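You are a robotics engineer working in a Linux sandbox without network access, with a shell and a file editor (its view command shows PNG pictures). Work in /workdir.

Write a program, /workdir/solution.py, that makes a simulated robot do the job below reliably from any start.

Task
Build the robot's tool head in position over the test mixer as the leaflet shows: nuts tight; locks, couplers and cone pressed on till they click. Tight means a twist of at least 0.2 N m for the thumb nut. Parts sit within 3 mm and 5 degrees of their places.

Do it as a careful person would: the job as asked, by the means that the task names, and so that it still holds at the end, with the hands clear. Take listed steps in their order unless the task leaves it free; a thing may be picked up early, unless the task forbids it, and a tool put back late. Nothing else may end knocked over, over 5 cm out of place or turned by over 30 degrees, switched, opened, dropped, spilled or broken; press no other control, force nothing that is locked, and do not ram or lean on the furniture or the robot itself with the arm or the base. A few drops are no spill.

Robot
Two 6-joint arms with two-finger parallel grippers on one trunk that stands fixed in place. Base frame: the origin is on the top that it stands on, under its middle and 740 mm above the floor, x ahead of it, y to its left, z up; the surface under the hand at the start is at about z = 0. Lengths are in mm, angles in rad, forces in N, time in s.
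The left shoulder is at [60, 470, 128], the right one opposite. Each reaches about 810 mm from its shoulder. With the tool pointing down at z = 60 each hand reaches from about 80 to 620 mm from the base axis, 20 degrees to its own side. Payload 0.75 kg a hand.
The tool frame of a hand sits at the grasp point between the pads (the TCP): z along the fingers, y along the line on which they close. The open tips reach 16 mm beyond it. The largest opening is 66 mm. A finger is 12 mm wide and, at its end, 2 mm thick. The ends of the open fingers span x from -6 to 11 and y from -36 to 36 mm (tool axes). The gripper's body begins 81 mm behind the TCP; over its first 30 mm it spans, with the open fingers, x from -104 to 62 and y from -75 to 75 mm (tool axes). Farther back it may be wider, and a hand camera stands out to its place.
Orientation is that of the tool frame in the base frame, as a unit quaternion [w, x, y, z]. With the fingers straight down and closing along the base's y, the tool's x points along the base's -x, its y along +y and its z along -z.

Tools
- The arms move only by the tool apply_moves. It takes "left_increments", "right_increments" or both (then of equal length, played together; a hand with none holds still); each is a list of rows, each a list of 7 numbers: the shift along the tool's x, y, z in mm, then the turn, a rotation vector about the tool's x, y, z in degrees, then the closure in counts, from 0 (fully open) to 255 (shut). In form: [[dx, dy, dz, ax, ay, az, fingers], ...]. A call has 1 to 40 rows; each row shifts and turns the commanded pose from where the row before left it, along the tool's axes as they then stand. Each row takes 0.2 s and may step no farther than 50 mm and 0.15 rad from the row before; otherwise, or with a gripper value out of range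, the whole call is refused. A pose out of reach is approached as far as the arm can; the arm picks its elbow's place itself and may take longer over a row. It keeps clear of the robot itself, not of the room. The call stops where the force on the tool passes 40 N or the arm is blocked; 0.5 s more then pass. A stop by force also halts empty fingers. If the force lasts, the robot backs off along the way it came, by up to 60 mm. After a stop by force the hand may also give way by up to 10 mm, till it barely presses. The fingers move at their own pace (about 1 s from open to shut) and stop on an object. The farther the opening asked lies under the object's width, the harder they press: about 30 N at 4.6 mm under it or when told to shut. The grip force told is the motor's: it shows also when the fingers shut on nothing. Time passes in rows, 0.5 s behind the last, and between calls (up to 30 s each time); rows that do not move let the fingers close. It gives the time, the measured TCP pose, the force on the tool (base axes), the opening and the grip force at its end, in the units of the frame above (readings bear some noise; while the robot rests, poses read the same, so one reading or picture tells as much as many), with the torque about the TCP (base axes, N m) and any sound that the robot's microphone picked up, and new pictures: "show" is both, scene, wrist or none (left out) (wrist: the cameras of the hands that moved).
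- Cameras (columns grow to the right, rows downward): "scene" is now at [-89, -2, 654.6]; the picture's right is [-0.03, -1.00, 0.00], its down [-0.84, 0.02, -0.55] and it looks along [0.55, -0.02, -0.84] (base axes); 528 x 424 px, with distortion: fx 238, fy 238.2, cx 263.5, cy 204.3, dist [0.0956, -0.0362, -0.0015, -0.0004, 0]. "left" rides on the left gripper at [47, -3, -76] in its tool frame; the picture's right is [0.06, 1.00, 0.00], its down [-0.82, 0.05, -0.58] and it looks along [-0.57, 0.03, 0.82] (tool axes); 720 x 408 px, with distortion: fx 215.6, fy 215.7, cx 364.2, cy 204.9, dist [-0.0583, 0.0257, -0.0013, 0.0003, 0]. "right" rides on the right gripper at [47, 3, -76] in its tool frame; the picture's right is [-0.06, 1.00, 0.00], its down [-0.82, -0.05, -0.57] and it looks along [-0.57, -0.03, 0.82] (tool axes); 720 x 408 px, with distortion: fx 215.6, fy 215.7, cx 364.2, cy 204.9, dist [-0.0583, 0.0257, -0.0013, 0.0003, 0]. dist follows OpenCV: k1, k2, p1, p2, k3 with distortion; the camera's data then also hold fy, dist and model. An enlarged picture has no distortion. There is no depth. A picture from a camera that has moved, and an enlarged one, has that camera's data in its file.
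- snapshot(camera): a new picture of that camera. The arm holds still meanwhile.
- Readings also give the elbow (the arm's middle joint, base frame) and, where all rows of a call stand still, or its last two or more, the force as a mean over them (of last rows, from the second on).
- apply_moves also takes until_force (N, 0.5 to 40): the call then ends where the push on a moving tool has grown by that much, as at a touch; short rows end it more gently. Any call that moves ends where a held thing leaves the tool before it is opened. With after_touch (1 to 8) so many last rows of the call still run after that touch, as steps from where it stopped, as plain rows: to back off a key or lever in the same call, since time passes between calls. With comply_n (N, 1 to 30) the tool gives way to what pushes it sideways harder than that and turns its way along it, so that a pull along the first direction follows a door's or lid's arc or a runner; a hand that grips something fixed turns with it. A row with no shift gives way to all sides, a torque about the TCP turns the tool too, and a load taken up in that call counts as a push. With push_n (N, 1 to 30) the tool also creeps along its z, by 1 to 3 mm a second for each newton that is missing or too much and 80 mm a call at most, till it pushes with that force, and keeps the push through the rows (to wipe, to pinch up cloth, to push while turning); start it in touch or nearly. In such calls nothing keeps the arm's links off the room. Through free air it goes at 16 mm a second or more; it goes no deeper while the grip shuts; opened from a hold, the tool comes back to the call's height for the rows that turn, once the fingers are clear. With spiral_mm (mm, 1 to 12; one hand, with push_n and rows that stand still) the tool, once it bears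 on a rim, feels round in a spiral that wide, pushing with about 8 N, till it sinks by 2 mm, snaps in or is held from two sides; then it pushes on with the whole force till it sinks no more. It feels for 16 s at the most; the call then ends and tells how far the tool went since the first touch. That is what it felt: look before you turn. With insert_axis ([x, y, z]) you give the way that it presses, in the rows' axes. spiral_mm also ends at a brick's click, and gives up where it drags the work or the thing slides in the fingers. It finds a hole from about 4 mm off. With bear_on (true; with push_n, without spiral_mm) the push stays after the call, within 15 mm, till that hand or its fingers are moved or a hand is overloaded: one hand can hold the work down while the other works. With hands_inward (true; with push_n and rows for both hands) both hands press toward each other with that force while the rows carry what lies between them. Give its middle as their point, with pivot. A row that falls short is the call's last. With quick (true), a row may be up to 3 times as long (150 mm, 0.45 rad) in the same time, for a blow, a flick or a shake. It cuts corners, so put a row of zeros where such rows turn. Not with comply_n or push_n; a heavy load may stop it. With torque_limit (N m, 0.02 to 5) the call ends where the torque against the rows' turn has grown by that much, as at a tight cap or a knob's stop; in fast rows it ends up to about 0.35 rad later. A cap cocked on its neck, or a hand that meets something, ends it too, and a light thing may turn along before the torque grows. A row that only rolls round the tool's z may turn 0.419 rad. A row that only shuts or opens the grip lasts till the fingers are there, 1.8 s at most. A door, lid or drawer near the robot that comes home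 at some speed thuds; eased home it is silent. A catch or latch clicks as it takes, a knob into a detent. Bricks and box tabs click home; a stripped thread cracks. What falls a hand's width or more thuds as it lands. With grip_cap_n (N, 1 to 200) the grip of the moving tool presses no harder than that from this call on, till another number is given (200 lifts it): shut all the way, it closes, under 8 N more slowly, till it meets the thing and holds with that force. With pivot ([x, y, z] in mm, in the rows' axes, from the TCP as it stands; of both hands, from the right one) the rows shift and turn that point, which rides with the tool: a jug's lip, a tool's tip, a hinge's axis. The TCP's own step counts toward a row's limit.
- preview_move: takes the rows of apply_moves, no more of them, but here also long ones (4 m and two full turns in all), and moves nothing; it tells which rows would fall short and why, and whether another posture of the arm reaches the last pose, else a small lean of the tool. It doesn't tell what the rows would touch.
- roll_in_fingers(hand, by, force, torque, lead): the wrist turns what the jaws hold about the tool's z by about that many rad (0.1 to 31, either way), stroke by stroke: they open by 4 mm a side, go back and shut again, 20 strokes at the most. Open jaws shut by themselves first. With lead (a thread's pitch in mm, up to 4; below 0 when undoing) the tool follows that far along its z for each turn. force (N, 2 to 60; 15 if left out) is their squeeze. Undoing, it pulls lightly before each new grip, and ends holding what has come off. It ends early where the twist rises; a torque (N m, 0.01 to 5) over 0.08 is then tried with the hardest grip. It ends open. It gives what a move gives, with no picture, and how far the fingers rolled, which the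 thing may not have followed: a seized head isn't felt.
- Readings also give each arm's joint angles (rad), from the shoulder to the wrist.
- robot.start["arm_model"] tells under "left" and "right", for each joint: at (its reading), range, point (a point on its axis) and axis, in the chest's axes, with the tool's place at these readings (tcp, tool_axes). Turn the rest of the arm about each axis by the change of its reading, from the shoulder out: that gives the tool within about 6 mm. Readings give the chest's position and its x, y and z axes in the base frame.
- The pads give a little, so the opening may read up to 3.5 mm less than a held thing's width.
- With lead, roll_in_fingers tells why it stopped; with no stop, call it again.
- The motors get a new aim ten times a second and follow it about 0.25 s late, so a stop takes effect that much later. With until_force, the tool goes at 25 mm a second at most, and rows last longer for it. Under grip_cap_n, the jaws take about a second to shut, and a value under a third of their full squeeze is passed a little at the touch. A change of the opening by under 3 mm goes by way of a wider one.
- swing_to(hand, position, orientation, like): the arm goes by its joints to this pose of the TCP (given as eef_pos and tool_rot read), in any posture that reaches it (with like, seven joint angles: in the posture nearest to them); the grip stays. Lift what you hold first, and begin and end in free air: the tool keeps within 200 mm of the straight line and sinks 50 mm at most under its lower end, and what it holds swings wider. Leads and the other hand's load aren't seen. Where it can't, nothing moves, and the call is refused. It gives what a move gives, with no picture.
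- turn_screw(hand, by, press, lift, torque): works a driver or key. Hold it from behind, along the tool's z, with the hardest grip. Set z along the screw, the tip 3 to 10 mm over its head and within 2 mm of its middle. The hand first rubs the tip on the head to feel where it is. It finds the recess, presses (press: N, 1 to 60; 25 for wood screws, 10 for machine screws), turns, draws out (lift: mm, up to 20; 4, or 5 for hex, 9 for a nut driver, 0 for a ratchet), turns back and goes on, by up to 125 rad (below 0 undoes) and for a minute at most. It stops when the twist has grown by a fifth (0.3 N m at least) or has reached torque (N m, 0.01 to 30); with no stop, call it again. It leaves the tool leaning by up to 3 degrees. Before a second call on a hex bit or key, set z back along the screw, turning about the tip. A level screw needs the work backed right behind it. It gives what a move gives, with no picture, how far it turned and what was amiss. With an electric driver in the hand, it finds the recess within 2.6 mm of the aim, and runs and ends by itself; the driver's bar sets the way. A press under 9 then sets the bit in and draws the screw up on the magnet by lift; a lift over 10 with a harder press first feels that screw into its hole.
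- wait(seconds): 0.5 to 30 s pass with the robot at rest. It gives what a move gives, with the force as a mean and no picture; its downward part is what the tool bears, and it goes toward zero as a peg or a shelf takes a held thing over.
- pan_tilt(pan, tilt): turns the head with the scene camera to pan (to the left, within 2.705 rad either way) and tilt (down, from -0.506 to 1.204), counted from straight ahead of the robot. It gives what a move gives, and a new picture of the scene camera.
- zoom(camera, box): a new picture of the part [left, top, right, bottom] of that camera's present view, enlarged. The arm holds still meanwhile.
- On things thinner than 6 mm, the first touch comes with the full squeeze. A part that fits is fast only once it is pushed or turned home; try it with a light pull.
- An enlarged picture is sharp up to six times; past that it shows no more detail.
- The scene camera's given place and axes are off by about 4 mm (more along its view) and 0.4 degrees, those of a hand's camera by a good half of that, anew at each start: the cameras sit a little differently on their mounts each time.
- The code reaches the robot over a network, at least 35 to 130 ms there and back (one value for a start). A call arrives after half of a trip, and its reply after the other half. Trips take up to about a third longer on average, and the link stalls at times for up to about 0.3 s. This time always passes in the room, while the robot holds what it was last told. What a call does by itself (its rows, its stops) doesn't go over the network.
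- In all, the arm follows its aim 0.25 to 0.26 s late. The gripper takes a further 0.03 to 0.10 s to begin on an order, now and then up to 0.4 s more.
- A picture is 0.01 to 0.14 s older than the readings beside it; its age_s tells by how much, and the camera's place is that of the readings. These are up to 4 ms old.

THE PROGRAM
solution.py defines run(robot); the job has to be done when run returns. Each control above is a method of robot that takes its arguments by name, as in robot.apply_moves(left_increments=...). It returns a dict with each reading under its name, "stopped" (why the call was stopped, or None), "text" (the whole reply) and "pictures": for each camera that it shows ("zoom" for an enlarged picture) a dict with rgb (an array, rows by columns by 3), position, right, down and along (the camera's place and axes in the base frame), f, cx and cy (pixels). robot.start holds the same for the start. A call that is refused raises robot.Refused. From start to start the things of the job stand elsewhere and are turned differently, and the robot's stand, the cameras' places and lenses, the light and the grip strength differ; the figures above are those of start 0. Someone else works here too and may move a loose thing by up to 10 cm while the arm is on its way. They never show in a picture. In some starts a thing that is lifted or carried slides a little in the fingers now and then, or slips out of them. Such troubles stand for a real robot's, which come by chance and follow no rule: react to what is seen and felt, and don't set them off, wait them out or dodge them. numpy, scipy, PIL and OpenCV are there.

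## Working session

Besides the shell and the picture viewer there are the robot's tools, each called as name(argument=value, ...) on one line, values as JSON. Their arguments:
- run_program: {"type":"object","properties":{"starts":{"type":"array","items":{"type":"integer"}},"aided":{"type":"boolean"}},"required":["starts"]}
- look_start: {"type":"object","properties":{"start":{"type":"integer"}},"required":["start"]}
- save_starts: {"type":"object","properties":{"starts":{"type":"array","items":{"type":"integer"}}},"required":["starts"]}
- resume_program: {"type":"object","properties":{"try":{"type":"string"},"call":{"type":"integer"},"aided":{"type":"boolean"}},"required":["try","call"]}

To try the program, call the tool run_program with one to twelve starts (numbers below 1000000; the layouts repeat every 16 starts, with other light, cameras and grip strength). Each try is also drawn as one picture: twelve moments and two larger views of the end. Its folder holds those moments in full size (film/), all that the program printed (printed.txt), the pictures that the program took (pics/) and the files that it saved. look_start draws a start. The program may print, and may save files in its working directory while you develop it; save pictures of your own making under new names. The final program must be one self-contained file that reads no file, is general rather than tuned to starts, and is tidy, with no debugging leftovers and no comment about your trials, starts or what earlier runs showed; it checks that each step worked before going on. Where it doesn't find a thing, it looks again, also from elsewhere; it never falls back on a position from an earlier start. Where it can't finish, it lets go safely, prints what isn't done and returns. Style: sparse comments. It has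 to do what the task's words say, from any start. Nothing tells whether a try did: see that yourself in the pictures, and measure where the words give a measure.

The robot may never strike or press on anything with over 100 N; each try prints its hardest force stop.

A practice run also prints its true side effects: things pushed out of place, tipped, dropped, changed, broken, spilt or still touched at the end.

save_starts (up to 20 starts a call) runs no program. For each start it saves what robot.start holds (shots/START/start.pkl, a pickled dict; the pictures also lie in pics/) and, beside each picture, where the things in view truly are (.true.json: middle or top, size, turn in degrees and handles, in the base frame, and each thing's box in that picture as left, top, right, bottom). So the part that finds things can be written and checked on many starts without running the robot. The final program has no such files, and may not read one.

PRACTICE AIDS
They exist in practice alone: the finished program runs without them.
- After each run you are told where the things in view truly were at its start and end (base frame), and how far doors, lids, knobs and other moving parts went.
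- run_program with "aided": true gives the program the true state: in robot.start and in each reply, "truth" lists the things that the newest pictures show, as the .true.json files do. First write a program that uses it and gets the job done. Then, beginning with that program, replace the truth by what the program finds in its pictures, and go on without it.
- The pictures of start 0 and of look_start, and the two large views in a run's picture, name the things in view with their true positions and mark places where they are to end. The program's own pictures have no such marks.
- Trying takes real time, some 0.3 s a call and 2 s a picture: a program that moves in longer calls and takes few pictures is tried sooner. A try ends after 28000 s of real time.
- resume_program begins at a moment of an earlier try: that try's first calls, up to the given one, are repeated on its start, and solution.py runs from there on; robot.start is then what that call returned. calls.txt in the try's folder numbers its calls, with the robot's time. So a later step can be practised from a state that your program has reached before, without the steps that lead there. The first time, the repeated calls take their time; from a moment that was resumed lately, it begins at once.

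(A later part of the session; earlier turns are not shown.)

```bash
cd /workdir && cat src/e_arm.py src/f_plan.py
```

```text
from d_survey import *  #dev


# ---------------------------------------------------------------- arms

UPPER_ARM, FOREARM, HAND = 305.9, 300.0, 199.8
JOINT_LOW = np.array([-2.2, -1.7, 0.42, -1.4, 0.3, -2.95])
JOINT_HIGH = np.array([2.2, 1.18, 2.95, 1.4, 2.12, 2.95])
WIDEST = 66.0
DOWN = np.diag([-1.0, 1.0, -1.0])

# Sections of a finger (z; x from, to; y from, to beyond its tip's inner face) and of the rest of the hand.
FINGER_SECTIONS = (16, -1, 9.5, 0, 2), (-14, -12, 15.5, 3, 15.5), (-50, -31, 28, 4, 27), (-81, -31, 30, 4, 27)
HAND_BLOCKS = ((-22, 33, 75, -105, -81), (42, 62, 10, -100, -77), (-122, -22, 40, -150, -103),
               (-35, 45, 50, -235, -105))


def upright(yaw, lean):
    """The tool's axes when it points down and then leans toward yaw, its camera trailing."""
    return about_z(yaw) @ about_y(-lean) @ DOWN


def loft(a, b, step):
    """Points on the skin of the solid between two sections."""
    a, b = np.array(a, float), np.array(b, float)
    spans = abs(a[0] - b[0]), max(a[2] - a[1], b[2] - b[1]), max(a[4] - a[3], b[4] - b[3])
    grid = np.stack(np.meshgrid(*(np.linspace(0, 1, int(s / step) + 2) for s in spans)), -1).reshape(-1, 3)
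    t, u, v = grid[(grid % 1 == 0).any(1)].T
    z, x0, x1, y0, y1 = (a + np.outer(t, b - a)).T
    return np.c_[x0 + u * (x1 - x0), y0 + v * (y1 - y0), z]


def skin(shape, step=10):
    boxes = [(c - h, c + h) for kind, c, h, _ in shape if kind in ('block', 'rod')]
    return np.vstack([loft((a[2], a[0], b[0], a[1], b[1]), (b[2], a[0], b[0], a[1], b[1]), step) for a, b in boxes])


FINGER_PIECES = [loft(a, b, step) for a, b, step in zip(FINGER_SECTIONS, FINGER_SECTIONS[1:], (4, 7, 9))]
HAND_POINTS = np.vstack([loft((z0, x0, x1, -y, y), (z1, x0, x1, -y, y), 9 if z1 > -100 else 20)
                         for x0, x1, y, z0, z1 in HAND_BLOCKS])


def fingers(opening):
    return [(P + [0, opening / 2, 0]) * [1, s, 1] for s in SIDES for P in FINGER_PIECES]


def finger_edges(opening):
    edges = []
    for s in SIDES:
        front, back = np.array([[9.2, s * opening / 2, 16], [-0.7, s * opening / 2, 16]])
        outer = front + [0, s * 1.63, 0]
        edges += [wire(front, back), wire(outer, outer + [5.68, s * 13.73, -30]),
                  wire(back, back + [-10.77, s * 2.97, -30])]
    return edges


class Lost(Trouble):
    """The held part has left the fingers."""


class Arm:
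    """Moves a hand to true poses.

    error holds what lies between the readings and the truth: joint offsets, sag, the base's and the camera's
    seat, and a rest that holds only near the present posture. A joint trails its command by an amount
    between two bounds, depending on which way it last went.
    """

    ERROR = np.r_[[0.03] * 6, 1e-5, 3e-5, 5e-5, 5e-5, 7, 7, 4, 0.003, 0.003, [0.8] * 3, [0.005] * 3,
                  [0.5] * 3, [0.003] * 3]

    def __init__(self, robot, side):
        self.robot, self.side = robot, side
        sign = 1 if side == 'left' else -1
        self.shoulder = np.array([60.0, sign * 470, 128])
        self.rest = pose((270, sign * 560, 290), DOWN)
        self.camera = Camera(robot, side)
        self.error, self.cov = np.zeros(len(self.ERROR)), np.diag(self.ERROR ** 2)
        self.error[6:8] = -1.5e-5, -4e-5
        self.trail = np.array([(-2.5, -8, -13, -2.5, -3, -1.5), (2, 5, 2, 2, 2, 2.5)]) / 1000
        self.q, self.counts, self.load, self.held, self.adrift, self.clicks = None, 0, None, None, True, 0
        self.note(robot.start)
        self.command = self.read
        self.mount = inv(self.read) @ Picture(robot.start['pictures'][side]).cam
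        self.mount[:3, 3] = 47, -3 * sign, -76
        self.given_mount = self.mount

    def links(self, q):
        """The frames of the six joints, the last one moved out to the TCP."""
        frames, T = [], pose(self.shoulder)
        for angle, axis, length in zip(q, (2, 1, 1, 2, 1, 2), (0, 0, UPPER_ARM, FOREARM, 0, HAND)):
            T = T @ pose((0, 0, length), spin(np.eye(3)[axis] * angle))
            frames.append(T)
        return frames

    def joints(self, T):
        wrist = T[:3, 3] - HAND * T[:3, 2] - self.shoulder
        bend = np.arccos(np.clip((wrist @ wrist - UPPER_ARM ** 2 - FOREARM ** 2) / (2 * UPPER_ARM * FOREARM), -1, 1))
        turn = np.arctan2(wrist[1], wrist[0])
        dip = np.arctan2(norm(wrist[:2]), wrist[2]) - np.arctan2(FOREARM * np.sin(bend), UPPER_ARM + FOREARM * np.cos(bend))
        M = (spin([0, 0, turn]) @ spin([0, dip + bend, 0])).T @ T[:3, :3]
        return np.array([turn, dip, bend, np.arctan2(M[1, 2], M[0, 2]), np.arccos(np.clip(M[2, 2], -1, 1)),
                         np.arctan2(M[2, 1], -M[2, 0])])

    def bent(self, q, error):
        frames = self.links(q)
        weight = carry(frames[5], (0, 0, -90))
        levers = [np.cross(F[:3, axis], weight - F[:3, 3])[2] for F, axis in zip(frames[1:5], (1, 1, 2, 1))]
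        return error[:6] + np.r_[0, error[6:10] * levers, 0]

    def ends(self, error):
        base = pose(self.shoulder) @ twist(np.r_[error[10:15], 0]) @ pose(-self.shoulder)
        return base, twist(error[15:21] + error[21:])

    def truly(self, error):
        base, tip = self.ends(error)
        return base @ self.links(self.q + self.bent(self.q, error))[5] @ tip

    def readings_for(self, T):
        base, tip = self.ends(self.error)
        q = self.joints(inv(base) @ T @ inv(tip))
        return q - self.bent(q, self.error)

    def slack(self, T):
        """How far the nearest joint would be from its limit."""
        base, tip = self.ends(self.error)
        q = self.joints(inv(base) @ T @ inv(tip))
        if q[2] < 0.05:
            return -1.0
        q = q - self.error[:6]
        return min((q - JOINT_LOW).min(), (JOINT_HIGH - q).min())

    def overreach(self, T):
        """By how many degrees the tool has to lean outward for its point to be within reach."""
        base, tip = self.ends(self.error)
        wrist = carry(inv(base) @ T @ inv(tip), (0, 0, -HAND)) - self.shoulder
        span = (UPPER_ARM + FOREARM) * np.cos((JOINT_LOW[2] + self.error[2] + 0.07) / 2)
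        return max(0.0, norm(wrist) - span) / 2.7

    def within_reach(self, T):
        out = T[:2, 3] - self.shoulder[:2]
        lean = np.radians(min(25, self.overreach(T)))
        return pose(T[:3, 3], spin(np.array([out[1], -out[0], 0]) / norm(out) * lean) @ T[:3, :3])

    def note(self, reply):
        w, x, y, z = reply[self.side + '_tool_rot']
        self.reply, self.opening = reply, reply[self.side + '_gripper_width']
        self.clicks += bool(re.search(r'heard:.*(snap|click)', reply['text']))
        self.note_pose(pose(reply[self.side + '_eef_pos'], Rotation.from_quat([x, y, z, w]).as_matrix()))

    def note_pose(self, read):
        self.read, q = read, self.joints(read)
        if self.q is not None:
            keep = np.r_[np.ones(21), np.full(6, 0.97 * np.exp(-norm(q - self.q) / 0.6))]
            self.error = self.error * keep
            self.cov = self.cov * np.outer(keep, keep) + np.diag((1 - keep ** 2) * self.ERROR ** 2)
        self.q = q
        self.tool = self.truly(self.error)

    @property
    def part(self):
        return self.tool @ self.held

    def swing(self, T):
        x, y, z, w = Rotation.from_matrix(T[:3, :3]).as_quat()
        self.note(self.robot.swing_to(hand=self.side, position=T[:3, 3].tolist(), orientation=[w, x, y, z]))
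        self.command, self.adrift = T, False

    def took(self, reply):
        """Notes a reply, and tells whether the call went as it was asked."""
        self.note(reply)
        stopped, short = reply['stopped'], 'out of reach' in reply['text']
        if stopped or short:
            self.command, self.adrift = self.read, True
        DEV.reply(self, reply)  #dev
        if self.load and (self.opening < self.load.kind.width - 8 or stopped and 'left the' in stopped):
            raise Lost(f'the {self.load.kind.name} slipped from the fingers')
        return not (stopped or short)

    def send(self, commands, **how):
        rows = []
        for T in commands:
            step = twist_of(inv(self.command) @ T)
            rows.append([*step[:3].tolist(), *np.degrees(step[3:]).tolist(), self.counts])
            self.command = T
        return self.took(self.robot.apply_moves(**{self.side + '_increments': rows}, **how))

    def go(self, *goals, step=24.0, touching=False, **how):
        """Goes straight from one pose to the next, and tells whether it got through without a stop."""
        q, last = self.q, self.tool
        lead, commands, command = self.joints(self.command) - q, [], self.command
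        for goal in map(self.within_reach, goals):
            if self.slack(goal) < -0.08:
                raise Trouble(f'a pose is beyond the {self.side} arm')
            n = int(max(norm(goal[:3, 3] - last[:3, 3]) / step, norm(turn_of(inv(last) @ goal)) / 0.1)) + 1
            for i in range(n):
                ahead = self.readings_for(between(last, goal, (i + 1) / n))
                lead, q = np.clip(lead + 15 * (ahead - q), *self.bounds(ahead)), ahead
                aim = self.links(q + lead)[5]
                gap = twist_of(inv(command) @ aim)
                parts = int(max(norm(gap[:3]) / 48, norm(gap[3:]) / 0.145)) + 1
                commands += [between(command, aim, (k + 1) / parts) for k in range(parts)]
                command = aim
            last = goal
        commands.append(command)
        for i in range(0, len(commands), 40):
            if not self.send(commands[i:i + 40], **how):
                return False
        if not touching:
            self.learn_trail(lead, q + lead - self.q)
        DEV.went(self, goals[-1], lead, q)  #dev
        return True

    def bounds(self, q):
        reach = UPPER_ARM * np.sin(q[1]) + FOREARM * np.sin(q[1] + q[2])
        return self.trail - np.outer((8.7e-5, 1.7e-5), np.eye(6)[1]) * reach

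    def learn_trail(self, lead, seen):
        low, high = self.bounds(self.q)
        share = (lead - low) / (high - low)
        heavy = np.array([0, 1, 1, 0, 0, 0])
        rates = np.where(heavy, 0.35 * np.array([share < 0.1, share > 0.9]), 0.2)
        self.trail = self.trail + rates * np.clip(seen - lead, -0.01, 0.01)
        self.trail[0] = np.minimum(self.trail[0], self.trail[1] - 0.003)

    def move(self, *goals, **how):
        if not self.go(*goals, **how):
            raise Trouble(f'the {self.side} arm was held up: {self.reply["stopped"] or "out of reach"}')

    def miss(self, goal, points):
        """How far points of the tool are from where the goal has them: sideways at most, and upward."""
        off = np.atleast_2d(carry(self.tool, points) - carry(goal, points))
        return norm(off[:, :2], axis=1).max(), off[:, 2].mean()

    def settle(self, goal, points, within, tries=5):
        """Comes down to the pose, till the given points of the tool are that near their places sideways."""
        for attempt in range(tries):
            aside, high = self.miss(goal, points)
            if aside < within * (1 + 0.15 * attempt) and abs(high) < 2:
                return
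            self.move(*([raised(goal, 4)] if high < 3 else []), goal, step=8)

    def open_to(self, opening):
        counts = int(round(255 * (1 - np.clip(opening, 0, WIDEST) / WIDEST)))
        if counts != self.counts:
            self.counts = counts
            self.send([self.command])

    def points(self, T, opening, load=None):
        """Points on the hand, on the underside of the forearm and on a load, with the tool at T."""
        elbow, wrist = (F[:3, 3] for F in self.links(self.joints(T))[2:4])
        forearm = np.linspace(elbow, wrist, 20)[:, None] + [(i, j, -35) for i in (-20, 0, 20) for j in (-20, 0, 20)]
        own = np.vstack([*fingers(opening), HAND_POINTS, *([] if load is None else [load])])
        return np.vstack([carry(T, own), forearm.reshape(-1, 3)])

    def picture(self, points=None):
        pic = self.camera.take(None if points is None else carry(inv(self.tool @ self.mount), points))
        self.note_pose(pic.cam @ inv(self.given_mount))
        pic.cam = self.tool @ self.mount
        pic.mask = pic.covered([carry(self.tool, P[P[:, 2] > -62]) for P in fingers(self.opening)], 0.012 * pic.f)
        return pic

    def find_fingers(self):
        """Measures where the camera sits from where it sees the fingertips."""
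        edges = finger_edges(self.opening)
        pic = self.camera.take(carry(inv(self.mount), [(5, s * (self.opening / 2 + 18), 10) for s in SIDES]))
        pic.cam = self.mount
        fit = Fit(pic, [(edges, np.eye(4))], [], np.eye(4), spread(3, 0), search=7)
        DEV.fit('fingers', pic, fit, [(edges, np.eye(4))], [])  #dev
        if fit.score > 0.6:
            self.mount = inv(fit.move) @ self.mount
        return fit.score > 0.6

    def observe(self, pic, things, others, loose=None, least=0.45):
        """Lays things on a picture of this hand's camera, and corrects the arm's model and a loose thing by it."""
        frame = pose(things[0].middle)
        pic.cam = self.tool @ self.mount

        def seeming(error):
            return inv(frame) @ self.tool @ inv(self.truly(error)) @ frame

        A = np.array([twist_of(seeming(self.error + d)) / d.sum() for d in np.diag(self.ERROR / 100)]).T
        own = loose.cov if loose else np.zeros((6, 6))
        prior = A @ self.cov @ A.T + own
        sd, size = np.sqrt(np.diag(prior)), things[0].kind.radius
        guesses = [np.eye(6)[5] * sd[5] * k for k in ((0, -1.3, 1.3) if sd[5] * size > 3 else (0,))]
        fit = Fit(pic, [t.placed for t in things], others, frame, prior, search=3 + 3 * sd[:3].max(),
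                  reach=np.clip(1.5 * sd[3:].max() * size, 1.5, 8), guesses=guesses)
        DEV.fit(things[0].kind.name, pic, fit, [t.placed for t in things], others)  #dev
        if fit.score < least or fit.x @ inv(prior) @ fit.x > 80:
            return False
        gain, own_gain = self.cov @ A.T @ inv(prior), own @ inv(prior)
        error, shift = self.error, np.zeros(6)
        for _ in range(3):
            rest = twist_of(twist(fit.x) @ inv(seeming(error) @ twist(shift)))
            error, shift = error + gain @ rest, shift + own_gain @ rest
        self.error, self.cov = error, self.cov - gain @ (prior - fit.cov) @ gain.T
        self.tool = self.truly(error)
        pic.cam = self.tool @ self.mount
        if loose:
            loose.T = frame @ twist(shift) @ inv(frame) @ loose.T
            loose.cov = own - 0.8 * own_gain @ (prior - fit.cov) @ own_gain.T
        return True
from e_arm import *  #dev


# ---------------------------------------------------------------- planning

ROOM_LOW, ROOM_HIGH = np.array([-200, -800]), np.array([900, 800])
MARGINS = 2, 5, 9, 15
TIGHT, TRAVEL = 0, 3
LEANS = 0, 10, 20, 30, 40, -15, -30
PAD = np.array([3.0, 0, 12])
ALIKE = np.array([30, 30, 30, 0.2, 0.2, 0.5])
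ROBOT_PARTS = [rod(0, 0, 100, 0, 30), rod(0, 0, 64, 0, 700),
               *(part for s in SIDES for part in (rod(60, s * 470, 200, 0, 85), rod(60, s * 470, 144, 0, 180)))]


class Room:
    """Height maps of all that stands on the table, widened by each of the margins."""

    def __init__(self, strangers, solids):
        self.maps = []
        solids = sorted([*solids, *hulls(ROBOT_PARTS)], key=lambda P: P[:, 2].max())
        for margin, unknown in zip(MARGINS, strangers):
            heights = np.zeros(unknown.shape, np.float32)
            for P in solids:
                hull = cv2.convexHull((P[:, :2] - ROOM_LOW)[:, ::-1].round().astype(np.int32))
                cv2.fillConvexPoly(heights, hull, P[:, 2].max())
                cv2.polylines(heights, [hull], True, P[:, 2].max(), 2 * margin)
            self.maps.append(np.maximum(heights, unknown))

    def under(self, level, P):
        x, y = np.clip((P[:, :2] - ROOM_LOW).round().astype(int), 0, ROOM_HIGH - ROOM_LOW - 1).T
        return self.maps[level][x, y]

    def lift(self, P):
        """How far the points have to be raised to pass safely over everything."""
        return max(0.0, (self.under(TRAVEL, P) + MARGINS[TRAVEL] - P[:, 2]).max())

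    def roominess(self, P):
        """How many of the margins the points keep; the lowest of them may come close to what is below."""
        rise = 0.25 * (P[:, 2] - P[:, 2].min())
        for level, margin in enumerate(MARGINS):
            if (self.under(level, P) + np.minimum(margin, rise) - 0.5 > P[:, 2]).any():
                return level
        return len(MARGINS)


def turns(kind):
    return [pose(R=about_z(a)) for a in np.arange(0, 360, 360 / kind.ways if kind.ways else 15)]


def grips(kind):
    """Poses of the tool in a part's axes, with their leans."""
    pad = PAD * [0.2, 1, 1] if kind.fastens == 'thread' else PAD
    own = cKDTree(skin(kind.shape, 4))
    for lean in LEANS:
        for yaw in ((0,), (90, -90), (90,))[kind.ways]:
            G = pose(R=upright(yaw, lean)) @ pose(-pad)
            G = raised(G, kind.tips - carry(G, FINGER_PIECES[0])[:, 2].min())
            if own.query(carry(G, HAND_POINTS))[0].min() > 6:
                yield G, lean


def opening_for(kind):
    return min(WIDEST, kind.width + 11)


def from_base(arm, P):
    """How far the points are from where the robot stops short of its own base."""
    low = P[P[:, 2] < 90]
    return (norm(low[:, :2] - arm.shoulder[:2], axis=1) - 116 + 0.5 * np.maximum(25 - low[:, 2], 0)).min(initial=99)


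def above(arm, T, height):
    """The pose from which the hand comes down to T; it slants in where the arm's base is near."""
    out = T[:3, 3] - arm.shoulder
    slope = 0.5 * np.clip((175 - norm(out[:2])) / 25, 0, 1) * (T[2, 3] < 60)
    return pose(np.r_[slope * min(height, 60) * out[:2] / norm(out[:2]), height]) @ T


def posture_cost(arm, T):
    slack = arm.slack(T)
    return 10 * max(0, 0.3 - slack) + 0.25 * abs(arm.joints(T)[5]) if slack > 0.03 else np.inf


def room_cost(arm, room, T, opening, load, rise):
    """How awkward a pose is to come down to and to leave, or infinity."""
    P = arm.points(T, opening)
    roomy, base = room.roominess(P), from_base(arm, P)
    if not roomy or base < -3:
        return np.inf
    top = above(arm, T, max(rise + 20, room.lift(arm.points(T, opening, load)) if base > 25 else 80))
    low, high = arm.overreach(above(arm, T, rise)), arm.overreach(top)
    if low > 3 or high > 15 or arm.slack(arm.within_reach(top)) < 0:
        return np.inf
    if base <= 25 and not room.roominess(arm.points(above(arm, T, 30), opening)):
        return np.inf
    return (0, 4, 1.5, 0.5, 0)[roomy] + 2 * low + high / 3 + max(0, 20 - base) / 3


def best_pose(arm, room, kind, T, G, rise, banned=()):
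    """The cost of the best way to hold a part with grip G where it stands at T, and the part's pose for it."""
    load = carry(inv(G), skin(kind.shape))
    options = [T @ turn for turn in turns(kind)]
    costs = [posture_cost(arm, P @ G) + sum(4 for B in banned if norm(twist_of(inv(B) @ P @ G) / ALIKE) < 1)
             for P in options]
    best = np.inf, None
    for i in np.argsort(costs):
        if costs[i] < best[0]:
            cost = costs[i] + room_cost(arm, room, options[i] @ G, opening_for(kind), load, rise)
            if cost < best[0]:
                best = cost, options[i]
    return best


def route(arm, room, goal):
    """Poses that lead the hand and its load over everything to the goal."""
    start = arm.tool
    load = carry(arm.held, skin(arm.load.kind.shape)) if arm.load else None
    qa, qb = arm.joints(start), arm.joints(goal)
    n = int(max(norm(goal[:3, 3] - start[:3, 3]) / 20, np.abs(qb - qa).max() / 0.085)) + 2
    shares = np.linspace(0, 1, n)

    def lift_for(T):
        lift = room.lift(arm.points(T, arm.opening, load))
        if arm.overreach(raised(T, lift)):
            lift += room.lift(arm.points(arm.within_reach(raised(T, lift)), arm.opening, load))
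        return lift

    best = None
    for bow in (0, -50, 50, -110, 110, -180):
        poses = []
        for s in shares:
            p = start[:3, 3] + s * (goal[:3, 3] - start[:3, 3])
            out = (p - arm.shoulder) * [1, 1, 0]
            poses.append(pose(p + bow * np.sin(np.pi * s) * out / norm(out), arm.links(qa + s * (qb - qa))[5][:3, :3]))
        z = np.array([T[2, 3] for T in poses])
        need = z + [lift_for(T) for T in poses]
        need = np.array([need[max(0, i - 1):i + 2].max() if 0 < i < n - 1 else need[i] for i in range(n)])
        need = np.minimum(np.maximum.accumulate(need), np.maximum.accumulate(need[::-1])[::-1])
        poses = [raised(T, dz) for T, dz in zip(poses, need - z)]
        near = min(norm(T[:2, 3] - arm.shoulder[:2]) for T in poses[1:])
        cost = need.max() + 0.2 * abs(bow) + 3 * max(0, 170 - near) + 3 * max(map(arm.overreach, poses))
        if min(arm.slack(arm.within_reach(T)) for T in poses) > -0.06 and (best is None or cost < best[0]):
            best = cost, poses
        if best and best[0] < max(need[0], need[-1]) + 20 + 0.2 * abs(bow):
            break
    if best is None:
        raise Trouble(f'the {arm.side} arm finds no free way')
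    return best[1] + [goal]
```

```bash
cd /workdir && cat src/g_table.py src/h_job.py
```

```text
from f_plan import *  #dev


# ---------------------------------------------------------------- the table

WANTED = (FINGER, FINGER, SENSOR, SENSOR, COUPLER, COUPLER, PLATE, BODY, BAR, VIAL, CONE, LOCK, LOCK, NUT, NUT,
          SLEEVE, SLEEVE)
TABLE_LOW, TABLE_HIGH = np.array([0, -720]), np.array([700, 720])
Hold = namedtuple('Hold', 'cost arm grip at')
Carry = namedtuple('Carry', 'cost arm grip start end')


def on_table(p):
    return 20 < p[0] < 620 and abs(p[1]) < 660 and norm([p[0] - 60, abs(p[1]) - 470]) > 108 and norm(p[:2]) > 60


class Table:
    """What stands where. The dock, as it is first seen, anchors all other places."""

    def __init__(self, robot):
        self.robot, self.head = robot, Camera(robot, 'scene')
        self.dock = self.tray = self.strangers = None
        self.loose, self.built = [], []

    @property
    def assembly(self):
        return [self.dock, *self.built]

    @property
    def things(self):
        return [t for t in (self.dock, self.tray, *self.built, *self.loose) if t]

    def missing(self):
        kinds = list(WANTED)
        for thing in self.loose + self.built:
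            kinds.remove(thing.kind)
        return kinds

    def room(self, *without):
        return Room(self.strangers, [P for t in self.things if t not in without for P in t.solids])

    def others(self, *without):
        near = without[0].T[:2, 3]
        return [t.placed for t in self.things if t not in without and norm(t.T[:2, 3] - near) < 150 + t.kind.radius]

    def add_missing(self, pictures, low, high):
        """Looks in the pictures for the parts whose places are not known."""
        top = TopView(pictures, np.maximum(low, TABLE_LOW), np.minimum(high, TABLE_HIGH))
        tray = self.tray.T[:2, 3]
        over_tray = TopView(pictures, tray - 180, tray + 180)
        for kind in self.missing():
            if kind.sunk:
                T = over_tray.find(kind, self.things, lambda p: norm(p[:2] - tray) < 110, TRAY_TOP - kind.sunk)
            else:
                T = top.find(kind, self.things, on_table)
            if T is not None:
                self.loose.append(Thing(kind, T))
                DEV.say('found', kind.name, T[:3, 3], yaw_of(T))  #dev

    def survey(self):
        """Finds the things with the head's camera; the arms have to be out of its view."""
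        self.robot.pan_tilt(pan=0.0, tilt=1.0)
        whole = self.head.take()
        tiles = [carry(inv(whole.cam), cube((270, y, 0), np.array([190, 120, 0]))) for y in (-380, 380, 0)]
        pictures = [whole, *(self.head.take(tile) for tile in tiles)]
        if not self.tray:
            top = TopView(pictures, TABLE_LOW, TABLE_HIGH)
            self.dock = self.dock or self.fixture(top, DOCK)
            self.tray = self.fixture(top, TRAY)
        before, self.loose = self.loose, []
        self.add_missing(pictures, TABLE_LOW, TABLE_HIGH)
        for old in before:
            same = [t for t in self.loose if t.kind is old.kind and norm(t.T[:3, 3] - old.T[:3, 3]) < 7]
            if same:
                self.loose.remove(same[0])
            if same or old.kind in self.missing():
                self.loose.append(old)
        unknown = TopView(pictures, ROOM_LOW, ROOM_HIGH).strangers(self.things)
        self.strangers = [cv2.dilate(unknown, np.ones((2 * margin + 1,) * 2)) for margin in MARGINS]

    def fixture(self, top, kind):
        T = top.find(kind, self.things, on_table)
        if T is None:
            raise Trouble(f'the {kind.name} is not to be seen')
        DEV.say('found', kind.name, T[:3, 3], yaw_of(T))  #dev
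        return Thing(kind, T)

    def spots(self, room, kind, arms):
        """Free places to set a part down, those first that both arms reach best."""
        foot = skin(kind.shape)
        places = [pose((x, y, 0), about_z(yaw)) for x in range(110, 440, 25) for y in range(-400, 401, 25)
                  for yaw in (range(0, 360 // kind.ways, 45) if kind.ways else (0,))]
        free = [T for T in places if not room.under(TRAVEL, carry(T, foot)).any()]
        return sorted(free, key=lambda T: max(abs(norm(T[:2, 3] - arm.shoulder[:2]) - 330) for arm in arms)
                      + max(0, 165 - norm(T[:2, 3])))

    def plan(self, arms, thing, seat, banned):
        """The cheapest way to carry a thing to its seat, or else to a free spot from where it gets there."""
        kind, room = thing.kind, self.room(thing)

        def holds(T, rise, leaning, choices):
            found = []
            for arm, (G, lean) in choices:
                cost, at = best_pose(arm, room, kind, T, G, rise, banned)
                found.append(Hold(cost + leaning * (lean / 15) ** 2 if lean else cost, arm, G, at))
            return found

        def best_carry(starts, ends):
            return min((Carry(a.cost + b.cost, a.arm, a.grip, a.at, b.at) for a, b in zip(starts, ends)),
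                       key=lambda c: c.cost)

        choices = [(arm, grip) for grip in grips(kind) for arm in arms]
        picks = holds(thing.T, 40, 0.2, choices)
        puts = holds(seat, kind.entry + 4, np.inf if kind.fastens == 'thread' else 0.8, choices)
        best = best_carry(picks, puts)
        DEV.log('  plan', kind.name, 'picks', np.array([h.cost for h in picks]), 'puts', np.array([h.cost for h in puts]))  #dev
        first, second = (min(range(len(choices)), key=lambda i: side[i].cost) for side in (picks, puts))
        least = picks[first].cost + puts[second].cost + 3
        if best.cost > least + 1:
            for spot in self.spots(room, kind, [choices[first][0], choices[second][0]])[:40]:
                stops = holds(spot, 40, 0.2, choices)
                leg = best_carry(picks, stops)
                cost = leg.cost + best_carry(stops, puts).cost + 3
                if cost < best.cost:
                    best = leg._replace(cost=cost)
                if best.cost < least + 1:
                    break
        return best
from g_table import *  #dev


# ---------------------------------------------------------------- the job

def pair(x, y, z):
    return [(x, s * y, z) for s in SIDES]


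# The leaflet's steps: the part, what it goes on, and its seats on that.
STEPS = [
    (VIAL, DOCK, [(0, 0, CUP_FLOOR)]),
    (PLATE, DOCK, [(0, 0, POST_TOP)]),
    (FINGER, PLATE, pair(0, SLOTS, -36)),
    (LOCK, DOCK, pair(0, PINS, POST_TOP + 10)),
    (BODY, PLATE, [(0, 0, 10)]),
    (SENSOR, BODY, pair(*SENSOR_PORTS, 20)),
    (COUPLER, BODY, pair(*AIR_PORTS, 25.8)),
    (SLEEVE, PLATE, pair(0, STUDS, 44)),
    (BAR, PLATE, [(0, 0, 64)]),
    (NUT, PLATE, pair(0, STUDS, 72)),
    (CONE, BAR, [(0, 0, 8)]),
]


class Moved(Trouble):
    """A thing is not where it was."""


class Job:
    def __init__(self, robot):
        self.robot, self.table = robot, Table(robot)
        self.arms = [Arm(robot, 'right'), Arm(robot, 'left')]
        self.banned = []

    # ------------------------------------------------------------ getting about

    def park(self, arm):
        if norm(arm.tool[:3, 3] - arm.rest[:3, 3]) > 40:
            self.travel(arm, arm.rest)

    def travel(self, arm, goal):
        if goal is not arm.rest:
            self.park(self.arms[arm is self.arms[0]])
        if arm.adrift:
            arm.swing(arm.read)
        arm.move(*route(arm, self.table.room(), goal), step=30)

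    def viewpoint(self, arm, point, swing=0):
        """A pose from which the hand's camera overlooks the point."""
        toward = point[:2] - arm.shoulder[:2]
        yaw = np.degrees(np.arctan2(toward[1], toward[0])) + swing
        room = self.table.room()
        for back in (30, 70, 110, 150, 190, 230):
            T = pose((*point[:2], 190), about_z(yaw)) @ pose((-back, 0, 0), DOWN)
            T = raised(T, room.lift(arm.points(T, WIDEST)))
            if arm.slack(T) > 0.15 and norm(T[:2, 3] - arm.shoulder[:2]) > 190:
                return T
        return None

    # ------------------------------------------------------------ looking

    def calibrate(self, arm):
        """Learns how the arm truly stands, from views of the large things."""
        table = self.table
        arm.open_to(40)
        if not arm.find_fingers():
            DEV.say('NO FINGERS')  #dev
        arm.open_to(WIDEST)
        large = [t for t in table.things if t.kind.radius > 60 and t is not table.dock and t.kind is not BAR]
        near = min(large, key=lambda t: norm(t.T[:3, 3] - arm.shoulder))
        seen = 0
        for mark, swing in (near, 0), (table.dock, 0), (table.dock, 45), (table.dock, -45), (near, -60), (near, 60):
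            goal = self.viewpoint(arm, mark.middle, swing)
            if goal is not None:
                self.travel(arm, goal)
                pic = arm.picture(cube(mark.middle, np.array([1, 1, 0]) * (mark.kind.radius + (0 if seen else 60))))
                seen += arm.observe(pic, [mark], table.others(mark), None if mark is table.dock else mark)
        if seen < 3:
            raise Trouble(f"the {arm.side} hand's camera does not make out the things")

    def search(self):
        """Looks with the hands' cameras for parts that the head's camera does not find."""
        behind_dock = carry(self.table.dock.T, [(90, -100, 0), (90, 100, 0)])
        for point in *behind_dock, *((x, y, 0) for y in (-250, -500, 250, 500, 0) for x in (420, 200)):
            if not self.table.missing():
                return
            point = np.array(point, float)
            arm = self.arms[int(point[1] > 0)]
            goal = self.viewpoint(arm, point)
            if goal is not None:
                self.travel(arm, goal)
                self.table.add_missing([arm.picture()], point[:2] - 220, point[:2] + 220)

    def look_again(self):
        for arm in self.arms:
            self.park(arm)
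        self.table.survey()
        self.search()

    def sight(self, arm, thing, margin):
        pic = arm.picture(cube(thing.middle, np.ptp(np.vstack(thing.solids), axis=0) / 2 + [margin, margin, 0]))
        if not arm.observe(pic, [thing], self.table.others(thing), thing):
            self.table.loose.remove(thing)
            raise Moved(f'the {thing.kind.name} is not where it was')

    def sight_load(self, arm, pic):
        """Corrects where the part sits in the fingers."""
        load, frame = [(arm.load.kind.shape, arm.part)], arm.tool @ pose(PAD)
        others = [t.placed for t in self.table.assembly]
        snug = Fit(pic, load, others, frame, spread((0.6, 0.4, 0.4), (0.4, 0.7, 0.5)), search=2)
        slid = Fit(pic, load, others, frame, spread((3, 0.4, 4), (0.4, 8, 0.5)), search=10, reach=3)
        fit = slid if slid.score > snug.score + 0.2 and slid.count > 40 else snug
        DEV.log('  slid', slid.score, slid.x * [1, 1, 1, 57.3, 57.3, 57.3], 'snug', snug.score)  #dev
        DEV.fit('held ' + arm.load.kind.name, pic, fit, load, others)  #dev
        if fit.score > 0.4:
            arm.held = inv(arm.tool) @ fit.move @ arm.part

    def sight_assembly(self, arm, pic, extra):
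        things = self.table.assembly
        return arm.observe(pic, things, [*self.table.others(*things), *extra], least=0.35)

    # ------------------------------------------------------------ handling

    def pick(self, arm, thing, way):
        kind = thing.kind
        grip = inv(thing.T) @ way.start @ way.grip
        over = kind.face[2] - kind.tips
        self.travel(arm, above(arm, thing.T @ grip, over + 50))
        arm.open_to(opening_for(kind))
        self.sight(arm, thing, 40)
        arm.move(above(arm, thing.T @ grip, over + 7), step=15)
        self.sight(arm, thing, 12)
        arm.settle(above(arm, thing.T @ grip, over + 7), PAD, 1.5)
        arm.move(thing.T @ grip, step=6)
        arm.settle(thing.T @ grip, PAD, 1.2, tries=2)
        arm.open_to(0)
        DEV.say('gripped', kind.name, arm.opening)  #dev
        if not -5 < arm.opening - kind.width < 2:
            self.let_go(arm, thing)
            raise Trouble(f'the fingers did not close well on the {kind.name}')
        self.table.loose.remove(thing)
        off = twist_of(pose(-PAD) @ inv(arm.tool) @ thing.T @ grip @ pose(PAD)) * [1, 0, 1, 0, 1, 0]
        arm.load, arm.held = thing, pose(PAD) @ twist(off) @ pose(-PAD) @ inv(way.grip)
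        DEV.log('  off', off * [1, 1, 1, 57.3, 57.3, 57.3])  #dev
        arm.move(above(arm, arm.tool, kind.sunk + 6), step=5)
        arm.move(above(arm, arm.tool, 45), step=12)

    def let_go(self, arm, thing):
        arm.load = None
        arm.open_to(opening_for(thing.kind))
        arm.go(above(arm, arm.tool, thing.kind.face[2] - thing.kind.tips + 12), step=8)

    def set_down(self, arm, spot):
        thing = arm.load
        self.travel(arm, raised(spot, 12) @ inv(arm.held))
        self.sight_load(arm, arm.picture(cube(carry(arm.part, (0, 0, 0)), thing.kind.radius + 10)))
        arm.go(raised(spot, -1.5) @ inv(arm.held), step=4, touching=True)
        self.table.loose.append(Thing(thing.kind, pose((*arm.part[:2, 3], 0), about_z(yaw_of(arm.part)))))
        self.let_go(arm, thing)

    def line_up(self, arm, seat):
        """Brings the held part to just over its mate."""
        kind = arm.load.kind
        hover = raised(seat, kind.entry + 20) @ inv(arm.held)
        asides = [(45, 90), (45, -90)] if kind.face[0] > 40 else [(0, 0)]
        seen = False
        for aside in asides:
            view = pose(hover[:3, :2] @ aside * [1, 1, 0]) @ hover
            if arm.overreach(view) < 15:
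                self.travel(arm, view)
                pic = arm.picture(None if kind.ways else cube(seat[:3, 3], 70))
                self.sight_load(arm, pic)
                seen |= self.sight_assembly(arm, pic, [(kind.shape, arm.part)])
        if not seen:
            raise Trouble('the dock is not to be seen')
        if len(asides) > 1:
            self.travel(arm, hover)
        arm.move(raised(seat, kind.entry + 4) @ inv(arm.held), step=8)
        if len(asides) == 1:
            pic = arm.picture(np.vstack([carry(arm.part, kind.corners), cube(seat[:3, 3], 35)]))
            self.sight_load(arm, pic)
            self.sight_assembly(arm, pic, [(kind.shape, arm.part)])
        arm.settle(raised(seat, kind.entry + 4) @ inv(arm.held), carry(arm.held, self.feet(kind)), 0.6)

    @staticmethod
    def feet(kind):
        return pair(0, 0.4 * kind.face[1] if kind.radius > 40 else 0, 0)

    @staticmethod
    def height(arm, seat):
        return arm.part[2, 3] - seat[2, 3]

    def lower(self, arm, seat, end):
        """Lowers the held part in short stages, till it is at that height over its seat or is held up."""
        aim = self.height(arm, seat)
        while aim > end:
            aim = max(end, aim - 9)
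            if not arm.go(raised(seat, aim) @ inv(arm.held), step=3, touching=True) or self.height(arm, seat) > aim + 5:
                break

    def feel(self, arm):
        """Feels round for the hole, and pushes the part in."""
        down = arm.read[:3, :3].T @ (0, 0, -1)
        arm.send([arm.command] * 2, push_n=6, spiral_mm=3, insert_axis=down.tolist())
        arm.command, arm.adrift = arm.read, True

    def press(self, arm, seat, clicks):
        """Presses harder and harder till the part clicks."""
        for depth in range(4, 26, 3):
            if arm.clicks > clicks or not arm.go(raised(seat, -depth) @ inv(arm.held), step=2, touching=True):
                break
        return arm.clicks > clicks

    def relax(self, arm):
        arm.go(raised(arm.tool, 0.5), step=3, touching=True)

    def screw(self, arm):
        arm.load = None
        for _ in range(5):
            reply = self.robot.roll_in_fingers(hand=arm.side, by=31.0, force=20.0, torque=0.3, lead=1.0)
            arm.took(reply)
            arm.command, arm.adrift = arm.read, True
            DEV.say('rolled', arm.tool[:3, 3])  #dev
            if 'twist' in reply['text']:
                break
        return True

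    def mount(self, arm, seat):
        thing, kind, clicks = arm.load, arm.load.kind, arm.clicks
        rest = kind.entry - 3 if kind.fastens == 'thread' else 0
        for attempt in range(3):
            self.line_up(arm, seat)
            self.lower(arm, seat, rest - 3)
            DEV.say('lowered', kind.name, arm.part[:3, 3] - seat[:3, 3])  #dev
            if self.height(arm, seat) > rest + 2.5:
                self.feel(arm)
                DEV.say('felt', kind.name, arm.part[:3, 3] - seat[:3, 3])  #dev
            if self.height(arm, seat) < rest + 4:
                break
            arm.go(raised(seat, kind.entry + 8) @ inv(arm.held), step=4, touching=True)
        if kind.fastens == 'click':
            DEV.say('pressed', self.press(arm, seat, clicks), arm.part[:3, 3] - seat[:3, 3])  #dev
        self.relax(arm)
        pic = arm.picture(None if kind.radius > 40 else cube(thing.middle if 0 else carry(arm.part, (0, 0, kind.height / 2)), 35))
        self.sight_load(arm, pic)
        DEV.say('before release', arm.part[:3, 3] - seat[:3, 3], float(tilt_of(arm.part)))  #dev
        if kind.fastens == 'thread':
            self.screw(arm)
        self.let_go(arm, thing)
        thing.T = seat
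        self.check(arm, thing)
        self.table.built.append(thing)

    def check(self, arm, thing):
        pic = arm.picture(cube(thing.middle, max(45, thing.kind.radius + 10)))
        self.sight_assembly(arm, pic, [thing.placed])
        others = self.table.others(thing)
        fit = Fit(pic, [thing.placed], others, thing.T, spread((0.6, 0.6, 5), (1, 1, 1)), search=12)
        DEV.fit('check ' + thing.kind.name, pic, fit, [thing.placed], others)  #dev

    # ------------------------------------------------------------ the steps

    def seats(self, parent, places):
        base = next(t for t in self.table.assembly if t.kind is parent)
        seats = [pose(carry(base.T, p), self.table.dock.T[:3, :3]) for p in places]
        return [T for T in seats if all(norm(t.T[:3, 3] - T[:3, 3]) > 4 for t in self.table.built)]

    def advance(self, kind, seats):
        """Takes one part of the kind to its seat, or nearer to it."""
        things = [t for t in self.table.loose if t.kind is kind]
        if not things:
            raise Moved(f'no {kind.name} is to be seen')
        ways = [[self.table.plan(self.arms, t, seat, self.banned) for seat in seats] for t in things]
        order = min(permutations(range(len(seats)), len(things)),
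                    key=lambda order: sum(min(row[k].cost, 99) for row, k in zip(ways, order)))
        thing, way = min(((t, row[k]) for t, row, k in zip(things, ways, order)), key=lambda o: o[1].cost)
        if way.cost == np.inf:
            raise Trouble(f'no hand gets at the {kind.name}')
        DEV.say('carry', kind.name, way.arm.side, way.cost, thing.T[:3, 3], way.end[:3, 3], 'lean', float(180 - tilt_of(way.grip)), 'yaw', yaw_of(way.start @ way.grip @ inv(pose(R=DOWN))), yaw_of(way.end @ way.grip @ inv(pose(R=DOWN))))  #dev
        self.pick(way.arm, thing, way)
        if way.end[2, 3] > 0:
            self.mount(way.arm, way.end)
        else:
            self.set_down(way.arm, way.end)

    def build(self):
        first = DEV.load(self, DEV.resume, globals()) if DEV.resume else None  #dev
        if first is None:  #dev
            self.prepare()  #dev
        for k, (kind, parent, places) in enumerate(STEPS):
            if k < (first or 0): continue  #dev
            DEV.save(self, k)  #dev
            if k >= DEV.stop: break  #dev
            while seats := self.seats(parent, places):
                try:
                    self.advance(kind, seats)
                except Moved as trouble:
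                    DEV.say('TROUBLE', trouble)  #dev
                    self.look_again()
        for arm in self.arms:
            self.park(arm)

    def prepare(self):
        for arm in self.arms:
            arm.swing(arm.rest)
        self.table.survey()
        for arm in self.arms:
            self.calibrate(arm)
        self.search()


def run(robot):
    robot = DEV.start(robot, globals())  #dev
    Job(robot).build()
```

```bash
cd /workdir && cat dev/build.py dev/devtools.py dev/show.sh; cat dev/mock.py | head -120; ls runs/021_start0 runs/021_start0/pics | head -60; ls start0/pics pics shots
```

```text
"""python3 dev/build.py [final]: joins src/*.py into solution.py"""
import glob,sys,re
final='final' in sys.argv
out=[]
for f in sorted(glob.glob('/workdir/src/[a-z]_*.py')):
    for l in open(f).read().rstrip('\n').split('\n'):
        if re.match(r'from [a-z]_\w+ import \*',l): continue
        if l.endswith('#dev') and final: continue
        if l.startswith('from devtools'): out.append("import sys; sys.path.insert(0,'/workdir/dev')")
        out.append(l)
s=re.sub(r'\n{4,}','\n\n\n','\n'.join(out))+'\n'
for a in sys.argv[1:]:
    if '=' in a: s+=a+'\n'
open('/workdir/solution.py','w').write(s); compile(s,'solution.py','exec'); print(len(s.split('\n')),'lines')
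"""Development-only logging for the program."""
import os, time, re, numpy as np, cv2, draw
class Dev:
    def __init__(s): s.n=0; s.f=None; s.robot=None; s.t0=time.time(); s.c0=time.process_time()
    def log(s,*a):
        if s.robot is None: return
        if s.f is None: s.f=open('dev.txt','w'); os.makedirs('fits',exist_ok=True)
        with np.printoptions(precision=1,suppress=True,linewidth=220):
            print(f'[{s.robot.n}]',*[f'{x:.2f}' if isinstance(x,float) else x for x in a],file=s.f,flush=True)
    def say(s,*a): s.log('##',*a)
    def reply(s,arm,r):
        ls=[l for l in r['text'].split('\n') if l and not re.match(r'(left|right)_|clock|chest|head|picture|(left|right) joints allow|stops so far',l)]
        if ls: s.log('  REPLY',' / '.join(ls)[:500])
    def went(s,arm,goal,lead,q):
        if s.robot is None: return
        turn_of,inv,carry=(s.G[k] for k in ('turn_of','inv','carry'))
        s.log('  went',arm.side[0],goal[:3,3],'miss',carry(arm.tool,(3,0,12))-carry(goal,(3,0,12)),np.degrees(turn_of(arm.tool@inv(goal))),'dq',(arm.q-q)*1e3,'lead',lead*1e3,'F',np.array(arm.reply[arm.side+'_wrist_force']),'w',arm.opening)
    def fit(s,name,pic,fit,things,others):
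        if s.robot is None: return
        s.n+=1; k=[1,1,1,57.3,57.3,57.3]
        s.log(f'  fit#{s.n}',name,fit.score,fit.count,'x',fit.x*k,'sd',np.sqrt(np.abs(np.diag(fit.cov)))*k)
        im=draw.overlay(pic,[([(sh,fit.move@T) for sh,T in things],others)],1)
        cv2.imwrite(f'fits/{s.n:03d}.jpg',im[...,::-1],[1,80])
        import pickle
        pickle.dump(dict(name=name,call=s.robot.n,cam=pic.cam,f=pic.f,c=pic.c,mask=cv2.imencode('.png',pic.mask.astype(np.uint8))[1],things=things,others=others,move=fit.move,frame=fit.frame,prior=np.linalg.inv(fit.stiffness),score=fit.score,cov=fit.cov),open(f'fits/{s.n:03d}.pkl','wb'))
    def save(s,job,k):
        import pickle
        d=dict(k=k,call=s.robot.n,table={a:b for a,b in job.table.__dict__.items() if a not in('robot','head','strangers')},
               arms=[{a:b for a,b in arm.__dict__.items() if a not in('robot','camera')} for arm in job.arms],
               strangers=cv2.imencode('.png',np.uint16(np.vstack(job.table.strangers)))[1])
        import __main__,sys
        ts=job.table.things
        class P(pickle.Pickler):
            def persistent_id(self,o):
                n=type(o).__name__
                if n=='Kind': return ('K',o.name)
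                if n=='Thing': return ('T',id(o),o.kind.name,{a:b for a,b in o.__dict__.items() if a!='kind'})
        with open(f'state_{k}.pkl','wb') as f: P(f).dump(d)
        s.say('STATE',k,'call',s.robot.n)
    def load(s,job,path,G):
        import pickle
        kinds={v.name:v for v in G.values() if type(v).__name__=='Kind'}; made={}
        class U(pickle.Unpickler):
            def persistent_load(self,p):
                if p[0]=='K': return kinds[p[1]]
                if p[1] not in made: made[p[1]]=t=G['Thing'](kinds[p[2]],None); t.__dict__.update(p[3])
                return made[p[1]]
        d=U(open(path,'rb')).load()
        job.table.__dict__.update(d['table']); job.table.strangers=np.split(np.float32(cv2.imdecode(d['strangers'],-1)),4)
        for arm,a in zip(job.arms,d['arms']): arm.__dict__.update(a)
        if s.robot: s.robot.n=d['call']
        return d['k']
    def start(s,robot,G):
        import rec,pickle
        s.G=G
        s.resume=G.get('RESUME'); s.stop=G.get('STOP',99)
        if s.resume:
            first=rec.load(os.path.dirname(s.resume))[0][2]
            s.robot=rec.Rec(robot,dict(first,pictures={c:dict(p,rgb=np.zeros((424,528,3) if c=='scene' else (408,720,3),np.uint8)) for c,p in first['pictures'].items()}))
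        else: s.robot=rec.Rec(robot)
        return s.robot
DEV=Dev()
#!/bin/bash
# show.sh RUN [pattern] : condensed dev log
grep -E "${2:-##|REPLY}" /workdir/runs/$1/dev.txt | grep -v '## found\|STATE' | sed 's/  */ /g; s/\[ /[/g; s/ \]/]/g; s/## //; s/; the commanded pose is now the measured one//' | cut -c1-${3:-260}
"""python3 dev/mock.py LAYOUT: runs solution.py against an ideal robot without vision, to catch plain errors."""
import sys,os,time,numpy as np,cv2; sys.path[:0]=['/workdir/dev']
import rec
from truth import truth
from scipy.spatial.transform import Rotation
G={}; exec(compile(open('/workdir/solution.py').read(),'solution.py','exec'),G); globals().update({k:v for k,v in G.items() if k[0]!='_'})
G['RESUME']=None; G['STOP']=99
KN=dict(dock=DOCK,tray=TRAY,vial=VIAL,plate=PLATE,finger=FINGER,lock=LOCK,body=BODY,sensor=SENSOR,coupler=COUPLER,sleeve=SLEEVE,bar=BAR,nut=NUT,cone=CONE)
S=int(sys.argv[1]); L=[(KN[n],pose((x,y,TRAY_TOP-KN[n].sunk if KN[n].sunk else 0),about_z(yaw))) for n,x,y,z,yaw in truth(S)]+[(CONE,pose((150,-250,0)))]
def find(self,kind,known,within,foot=0):
    return next((T for k,T in L if k is kind and not any(norm(t.T[:3,3]-T[:3,3])<5 for t in known)),None)
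TopView.find=find; TopView.strangers=lambda s,k:np.zeros(s.mask.shape,np.float32)
def fit(s,pic,things,others,frame,prior,**k):
    s.pic,s.frame,s.stiffness=pic,frame,inv(prior); s.x=np.zeros(6); s.score=.9; s.count=200; s.cov=inv(inv(prior)+inv(spread(.3,.2))); s.move=np.eye(4)
Fit.__init__=fit
class Robot:
    class Refused(Exception): pass
    def __init__(s):
        s.start=rec.load('/workdir/runs/011_start0')[0][2]; s.start['pictures']={c:rec.rgb(p) for c,p in s.start['pictures'].items()}
        s.T={h:pose((320,y,263),DOWN) for h,y in(('left',140),('right',-150))}; s.w=dict(left=66.,right=66.); s.t=0; s.n=0; s.pics=0; s.job=None
    def r(s,text=''):
        s.n+=1; d=dict(stopped=None,text=text,clock=s.t,pictures={})
        for h,T in s.T.items():
            a=next(a for a in s.job.arms if a.side==h); T=a.links(a.joints(T)+[0,.02,.008,0,0,0])[5]
            x,y,z,w=Rotation.from_matrix(T[:3,:3]).as_quat()
            d.update({h+'_eef_pos':T[:3,3],h+'_tool_rot':[w,x,y,z],h+'_gripper_width':s.w[h],h+'_wrist_force':[0,0,0],h+'_wrist_torque':[0,0,0],h+'_finger_force':0})
        return d
    def swing_to(s,hand,position,orientation):
        w,x,y,z=orientation; s.T[hand]=pose(position,Rotation.from_quat([x,y,z,w]).as_matrix()); s.t+=2; return s.r()
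    def pan_tilt(s,**k): return s.r()
    def wait(s,seconds): s.t+=seconds; return s.r()
    def zoom(s,camera,box):
        s.pics+=1; p=dict(s.start['pictures'][camera]); return dict(pictures=dict(zoom=p))
    def roll_in_fingers(s,hand,**k): s.t+=30; s.w[hand]=34; return s.r('the twist rose to 0.3 N m, tight')
    def apply_moves(s,**k):
        h='left' if 'left_increments' in k else 'right'; rows=k[h+'_increments']; assert 1<=len(rows)<=40
        for r in rows:
            assert norm(r[:3])<=50 and np.radians(norm(r[3:6]))<=(0.419 if abs(r[3])+abs(r[4])<1e-9 else 0.15),r
            s.T[h]=s.T[h]@twist(np.r_[r[:3],np.radians(r[3:6])]); s.t+=.2
        s.t+=.6; w=66*(1-r[6]/255)
        if w<1:
            a=next(a for a in s.job.arms if a.side==h)
            w=a.load.kind.width-1 if a.load else min(s.job.table.loose+s.job.table.built,key=lambda t:norm(carry(t.T,(0,0,t.kind.tips))-s.T[h][:3,3])).kind.width-1
        s.w[h]=w
        return s.r('a click' if k.get('push_n') or np.random.rand()<.5 else '')
os.makedirs('/tmp/mock',exist_ok=True); os.chdir('/tmp/mock')
R=Robot(); init=Job.__init__
def ji(s,robot): init(s,robot); R.job=s
Job.__init__=ji
t0=time.time(); G['run'](R); print('done',len(R.job.table.built),'built; sim',round(R.t),'s',R.n,'calls',R.pics,'pics; cpu',round(time.time()-t0))
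runs/021_start0:
calls.txt
dev.txt
film
film.png
fits
log.pkl
pics
printed.txt
solution.py

runs/021_start0/pics:
000_left.json
000_left.png
000_right.json
000_right.png
000_scene.json
000_scene.png
003_scene.json
003_scene.png
004_zoom.json
004_zoom.png
005_zoom.json
005_zoom.png
006_zoom.json
006_zoom.png
007_zoom.json
007_zoom.png
010_zoom.json
010_zoom.png
014_zoom.json
014_zoom.png
016_zoom.json
016_zoom.png
019_zoom.json
019_zoom.png
022_zoom.json
022_zoom.png
024_zoom.json
024_zoom.png
027_zoom.json
027_zoom.png
029_zoom.json
029_zoom.png
034_zoom.json
034_zoom.png
037_zoom.json
037_zoom.png
039_zoom.json
039_zoom.png
042_zoom.json
042_zoom.png
044_zoom.json
044_zoom.png
047_zoom.json
047_zoom.png
051_zoom.json
051_zoom.png
053_zoom.json
053_zoom.png
pics:

shots:
0
1
10
11
12
13
14
15
2
3
4
5
6
7
8
9

start0/pics:
000_left.json
000_left.png
000_right.json
000_right.png
000_scene.json
000_scene.png
```

View /workdir/start0/pics/000_scene.png

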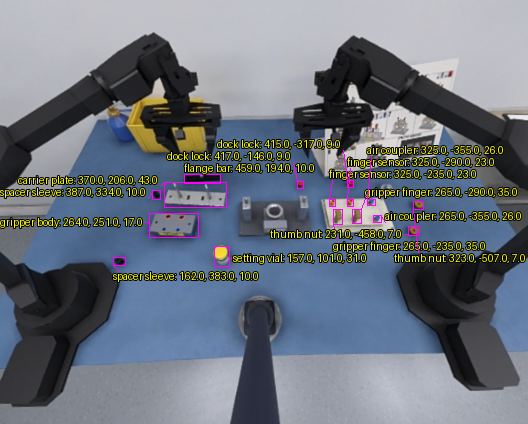

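```bash
cd /workdir && ls runs/016_start0 runs/016_start0/film && dev/show.sh 016_start0 | tail -50; cat runs/016_start0/printed.txt | tail; grep -l leaflet -r runs/*/pics/*.json 2>/dev/null | head
```

```text
runs/016_start0:
calls.txt
dev.txt
film
film.png
fits
log.pkl
pics
printed.txt
solution.py
state_0.pkl
state_1.pkl
state_2.pkl
state_3.pkl
state_4.pkl
state_5.pkl

runs/016_start0/film:
00_0s.png
01_32s.png
02_58s.png
03_95s.png
04_119s.png
05_145s.png
06_183s.png
07_216s.png
08_277s.png
09_338s.png
10_402s.png
11_481s.png
[38] carry setting vial left 0.63 [155.1 104.7 -0.] [287.5 -45.5 20.] lean 10.00 yaw -75.00 -59.97
[45] gripped setting vial 33.40
[60] lowered setting vial -1.70 [-0.4 -0.3 -1.7]
[64] carry carrier plate left 3.46 [366.5 208.5 -0.] [160. 0. 0.] lean 0.00 yaw -95.27 -90.00
[71] gripped carrier plate 51.50
[78] carry carrier plate right 0.17 [159.5 -0.4 0.] [287.5 -45.5 93.3] lean 0.00 yaw 90.07 90.03
[87] gripped carrier plate 51.50
[102] lowered carrier plate -0.10 [0.7 0.6 -0.1]
[106] carry gripper finger right 0.30 [262.2 -283.5 6.] [287.5 -22. 57.3] lean 0.00 yaw 86.19 90.03
[114] gripped gripper finger 26.80
[127] lowered gripper finger 0.27 [0.2 -0.5 0.3]
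[131] carry gripper finger right 0.74 [262.2 -229. 6.] [287.5 -69. 57.3] lean 0.00 yaw -90.78 90.03
[137] gripped gripper finger 26.90
[148] lowered gripper finger 46.24 [0.2 1.6 46.2]
[152] carry dock lock right 1.13 [413. -140.8 -0.] [287.5 36.5 103.3] lean 10.00 yaw 30.00 90.03
[153] REPLY heard: thud, thud
[159] gripped dock lock 16.90
[167] REPLY heard: snap
[168] lowered dock lock -1.01 [-0.3 0.8 -1.]
[176] pressed False [-0.7 2. -2.4]
[180] carry dock lock right 2.25 [411.4 -310.8 -0.] [287.6 -127.5 103.3] lean 15.00 yaw -180.00 90.03
[184] TROUBLE the dock lock is not where it was
[191] carry dock lock right 2.79 [433.4 -389.7 -0.] [287.6 -127.5 103.3] lean 15.00 yaw -150.00 90.03
[198] gripped dock lock 17.10
[212] lowered dock lock 11.65 [0.7 1.6 11.6]
[215] REPLY heard: snap
[220] pressed False [0.2 1. 0.4]
[224] carry gripper body left 2.52 [260.9 256. -0.] [287.5 -45.5 103.3] lean 20.00 yaw -94.89 -89.97
[233] gripped gripper body 59.80
[254] lowered gripper body 0.76 [0.1 -0.7 0.8]
```

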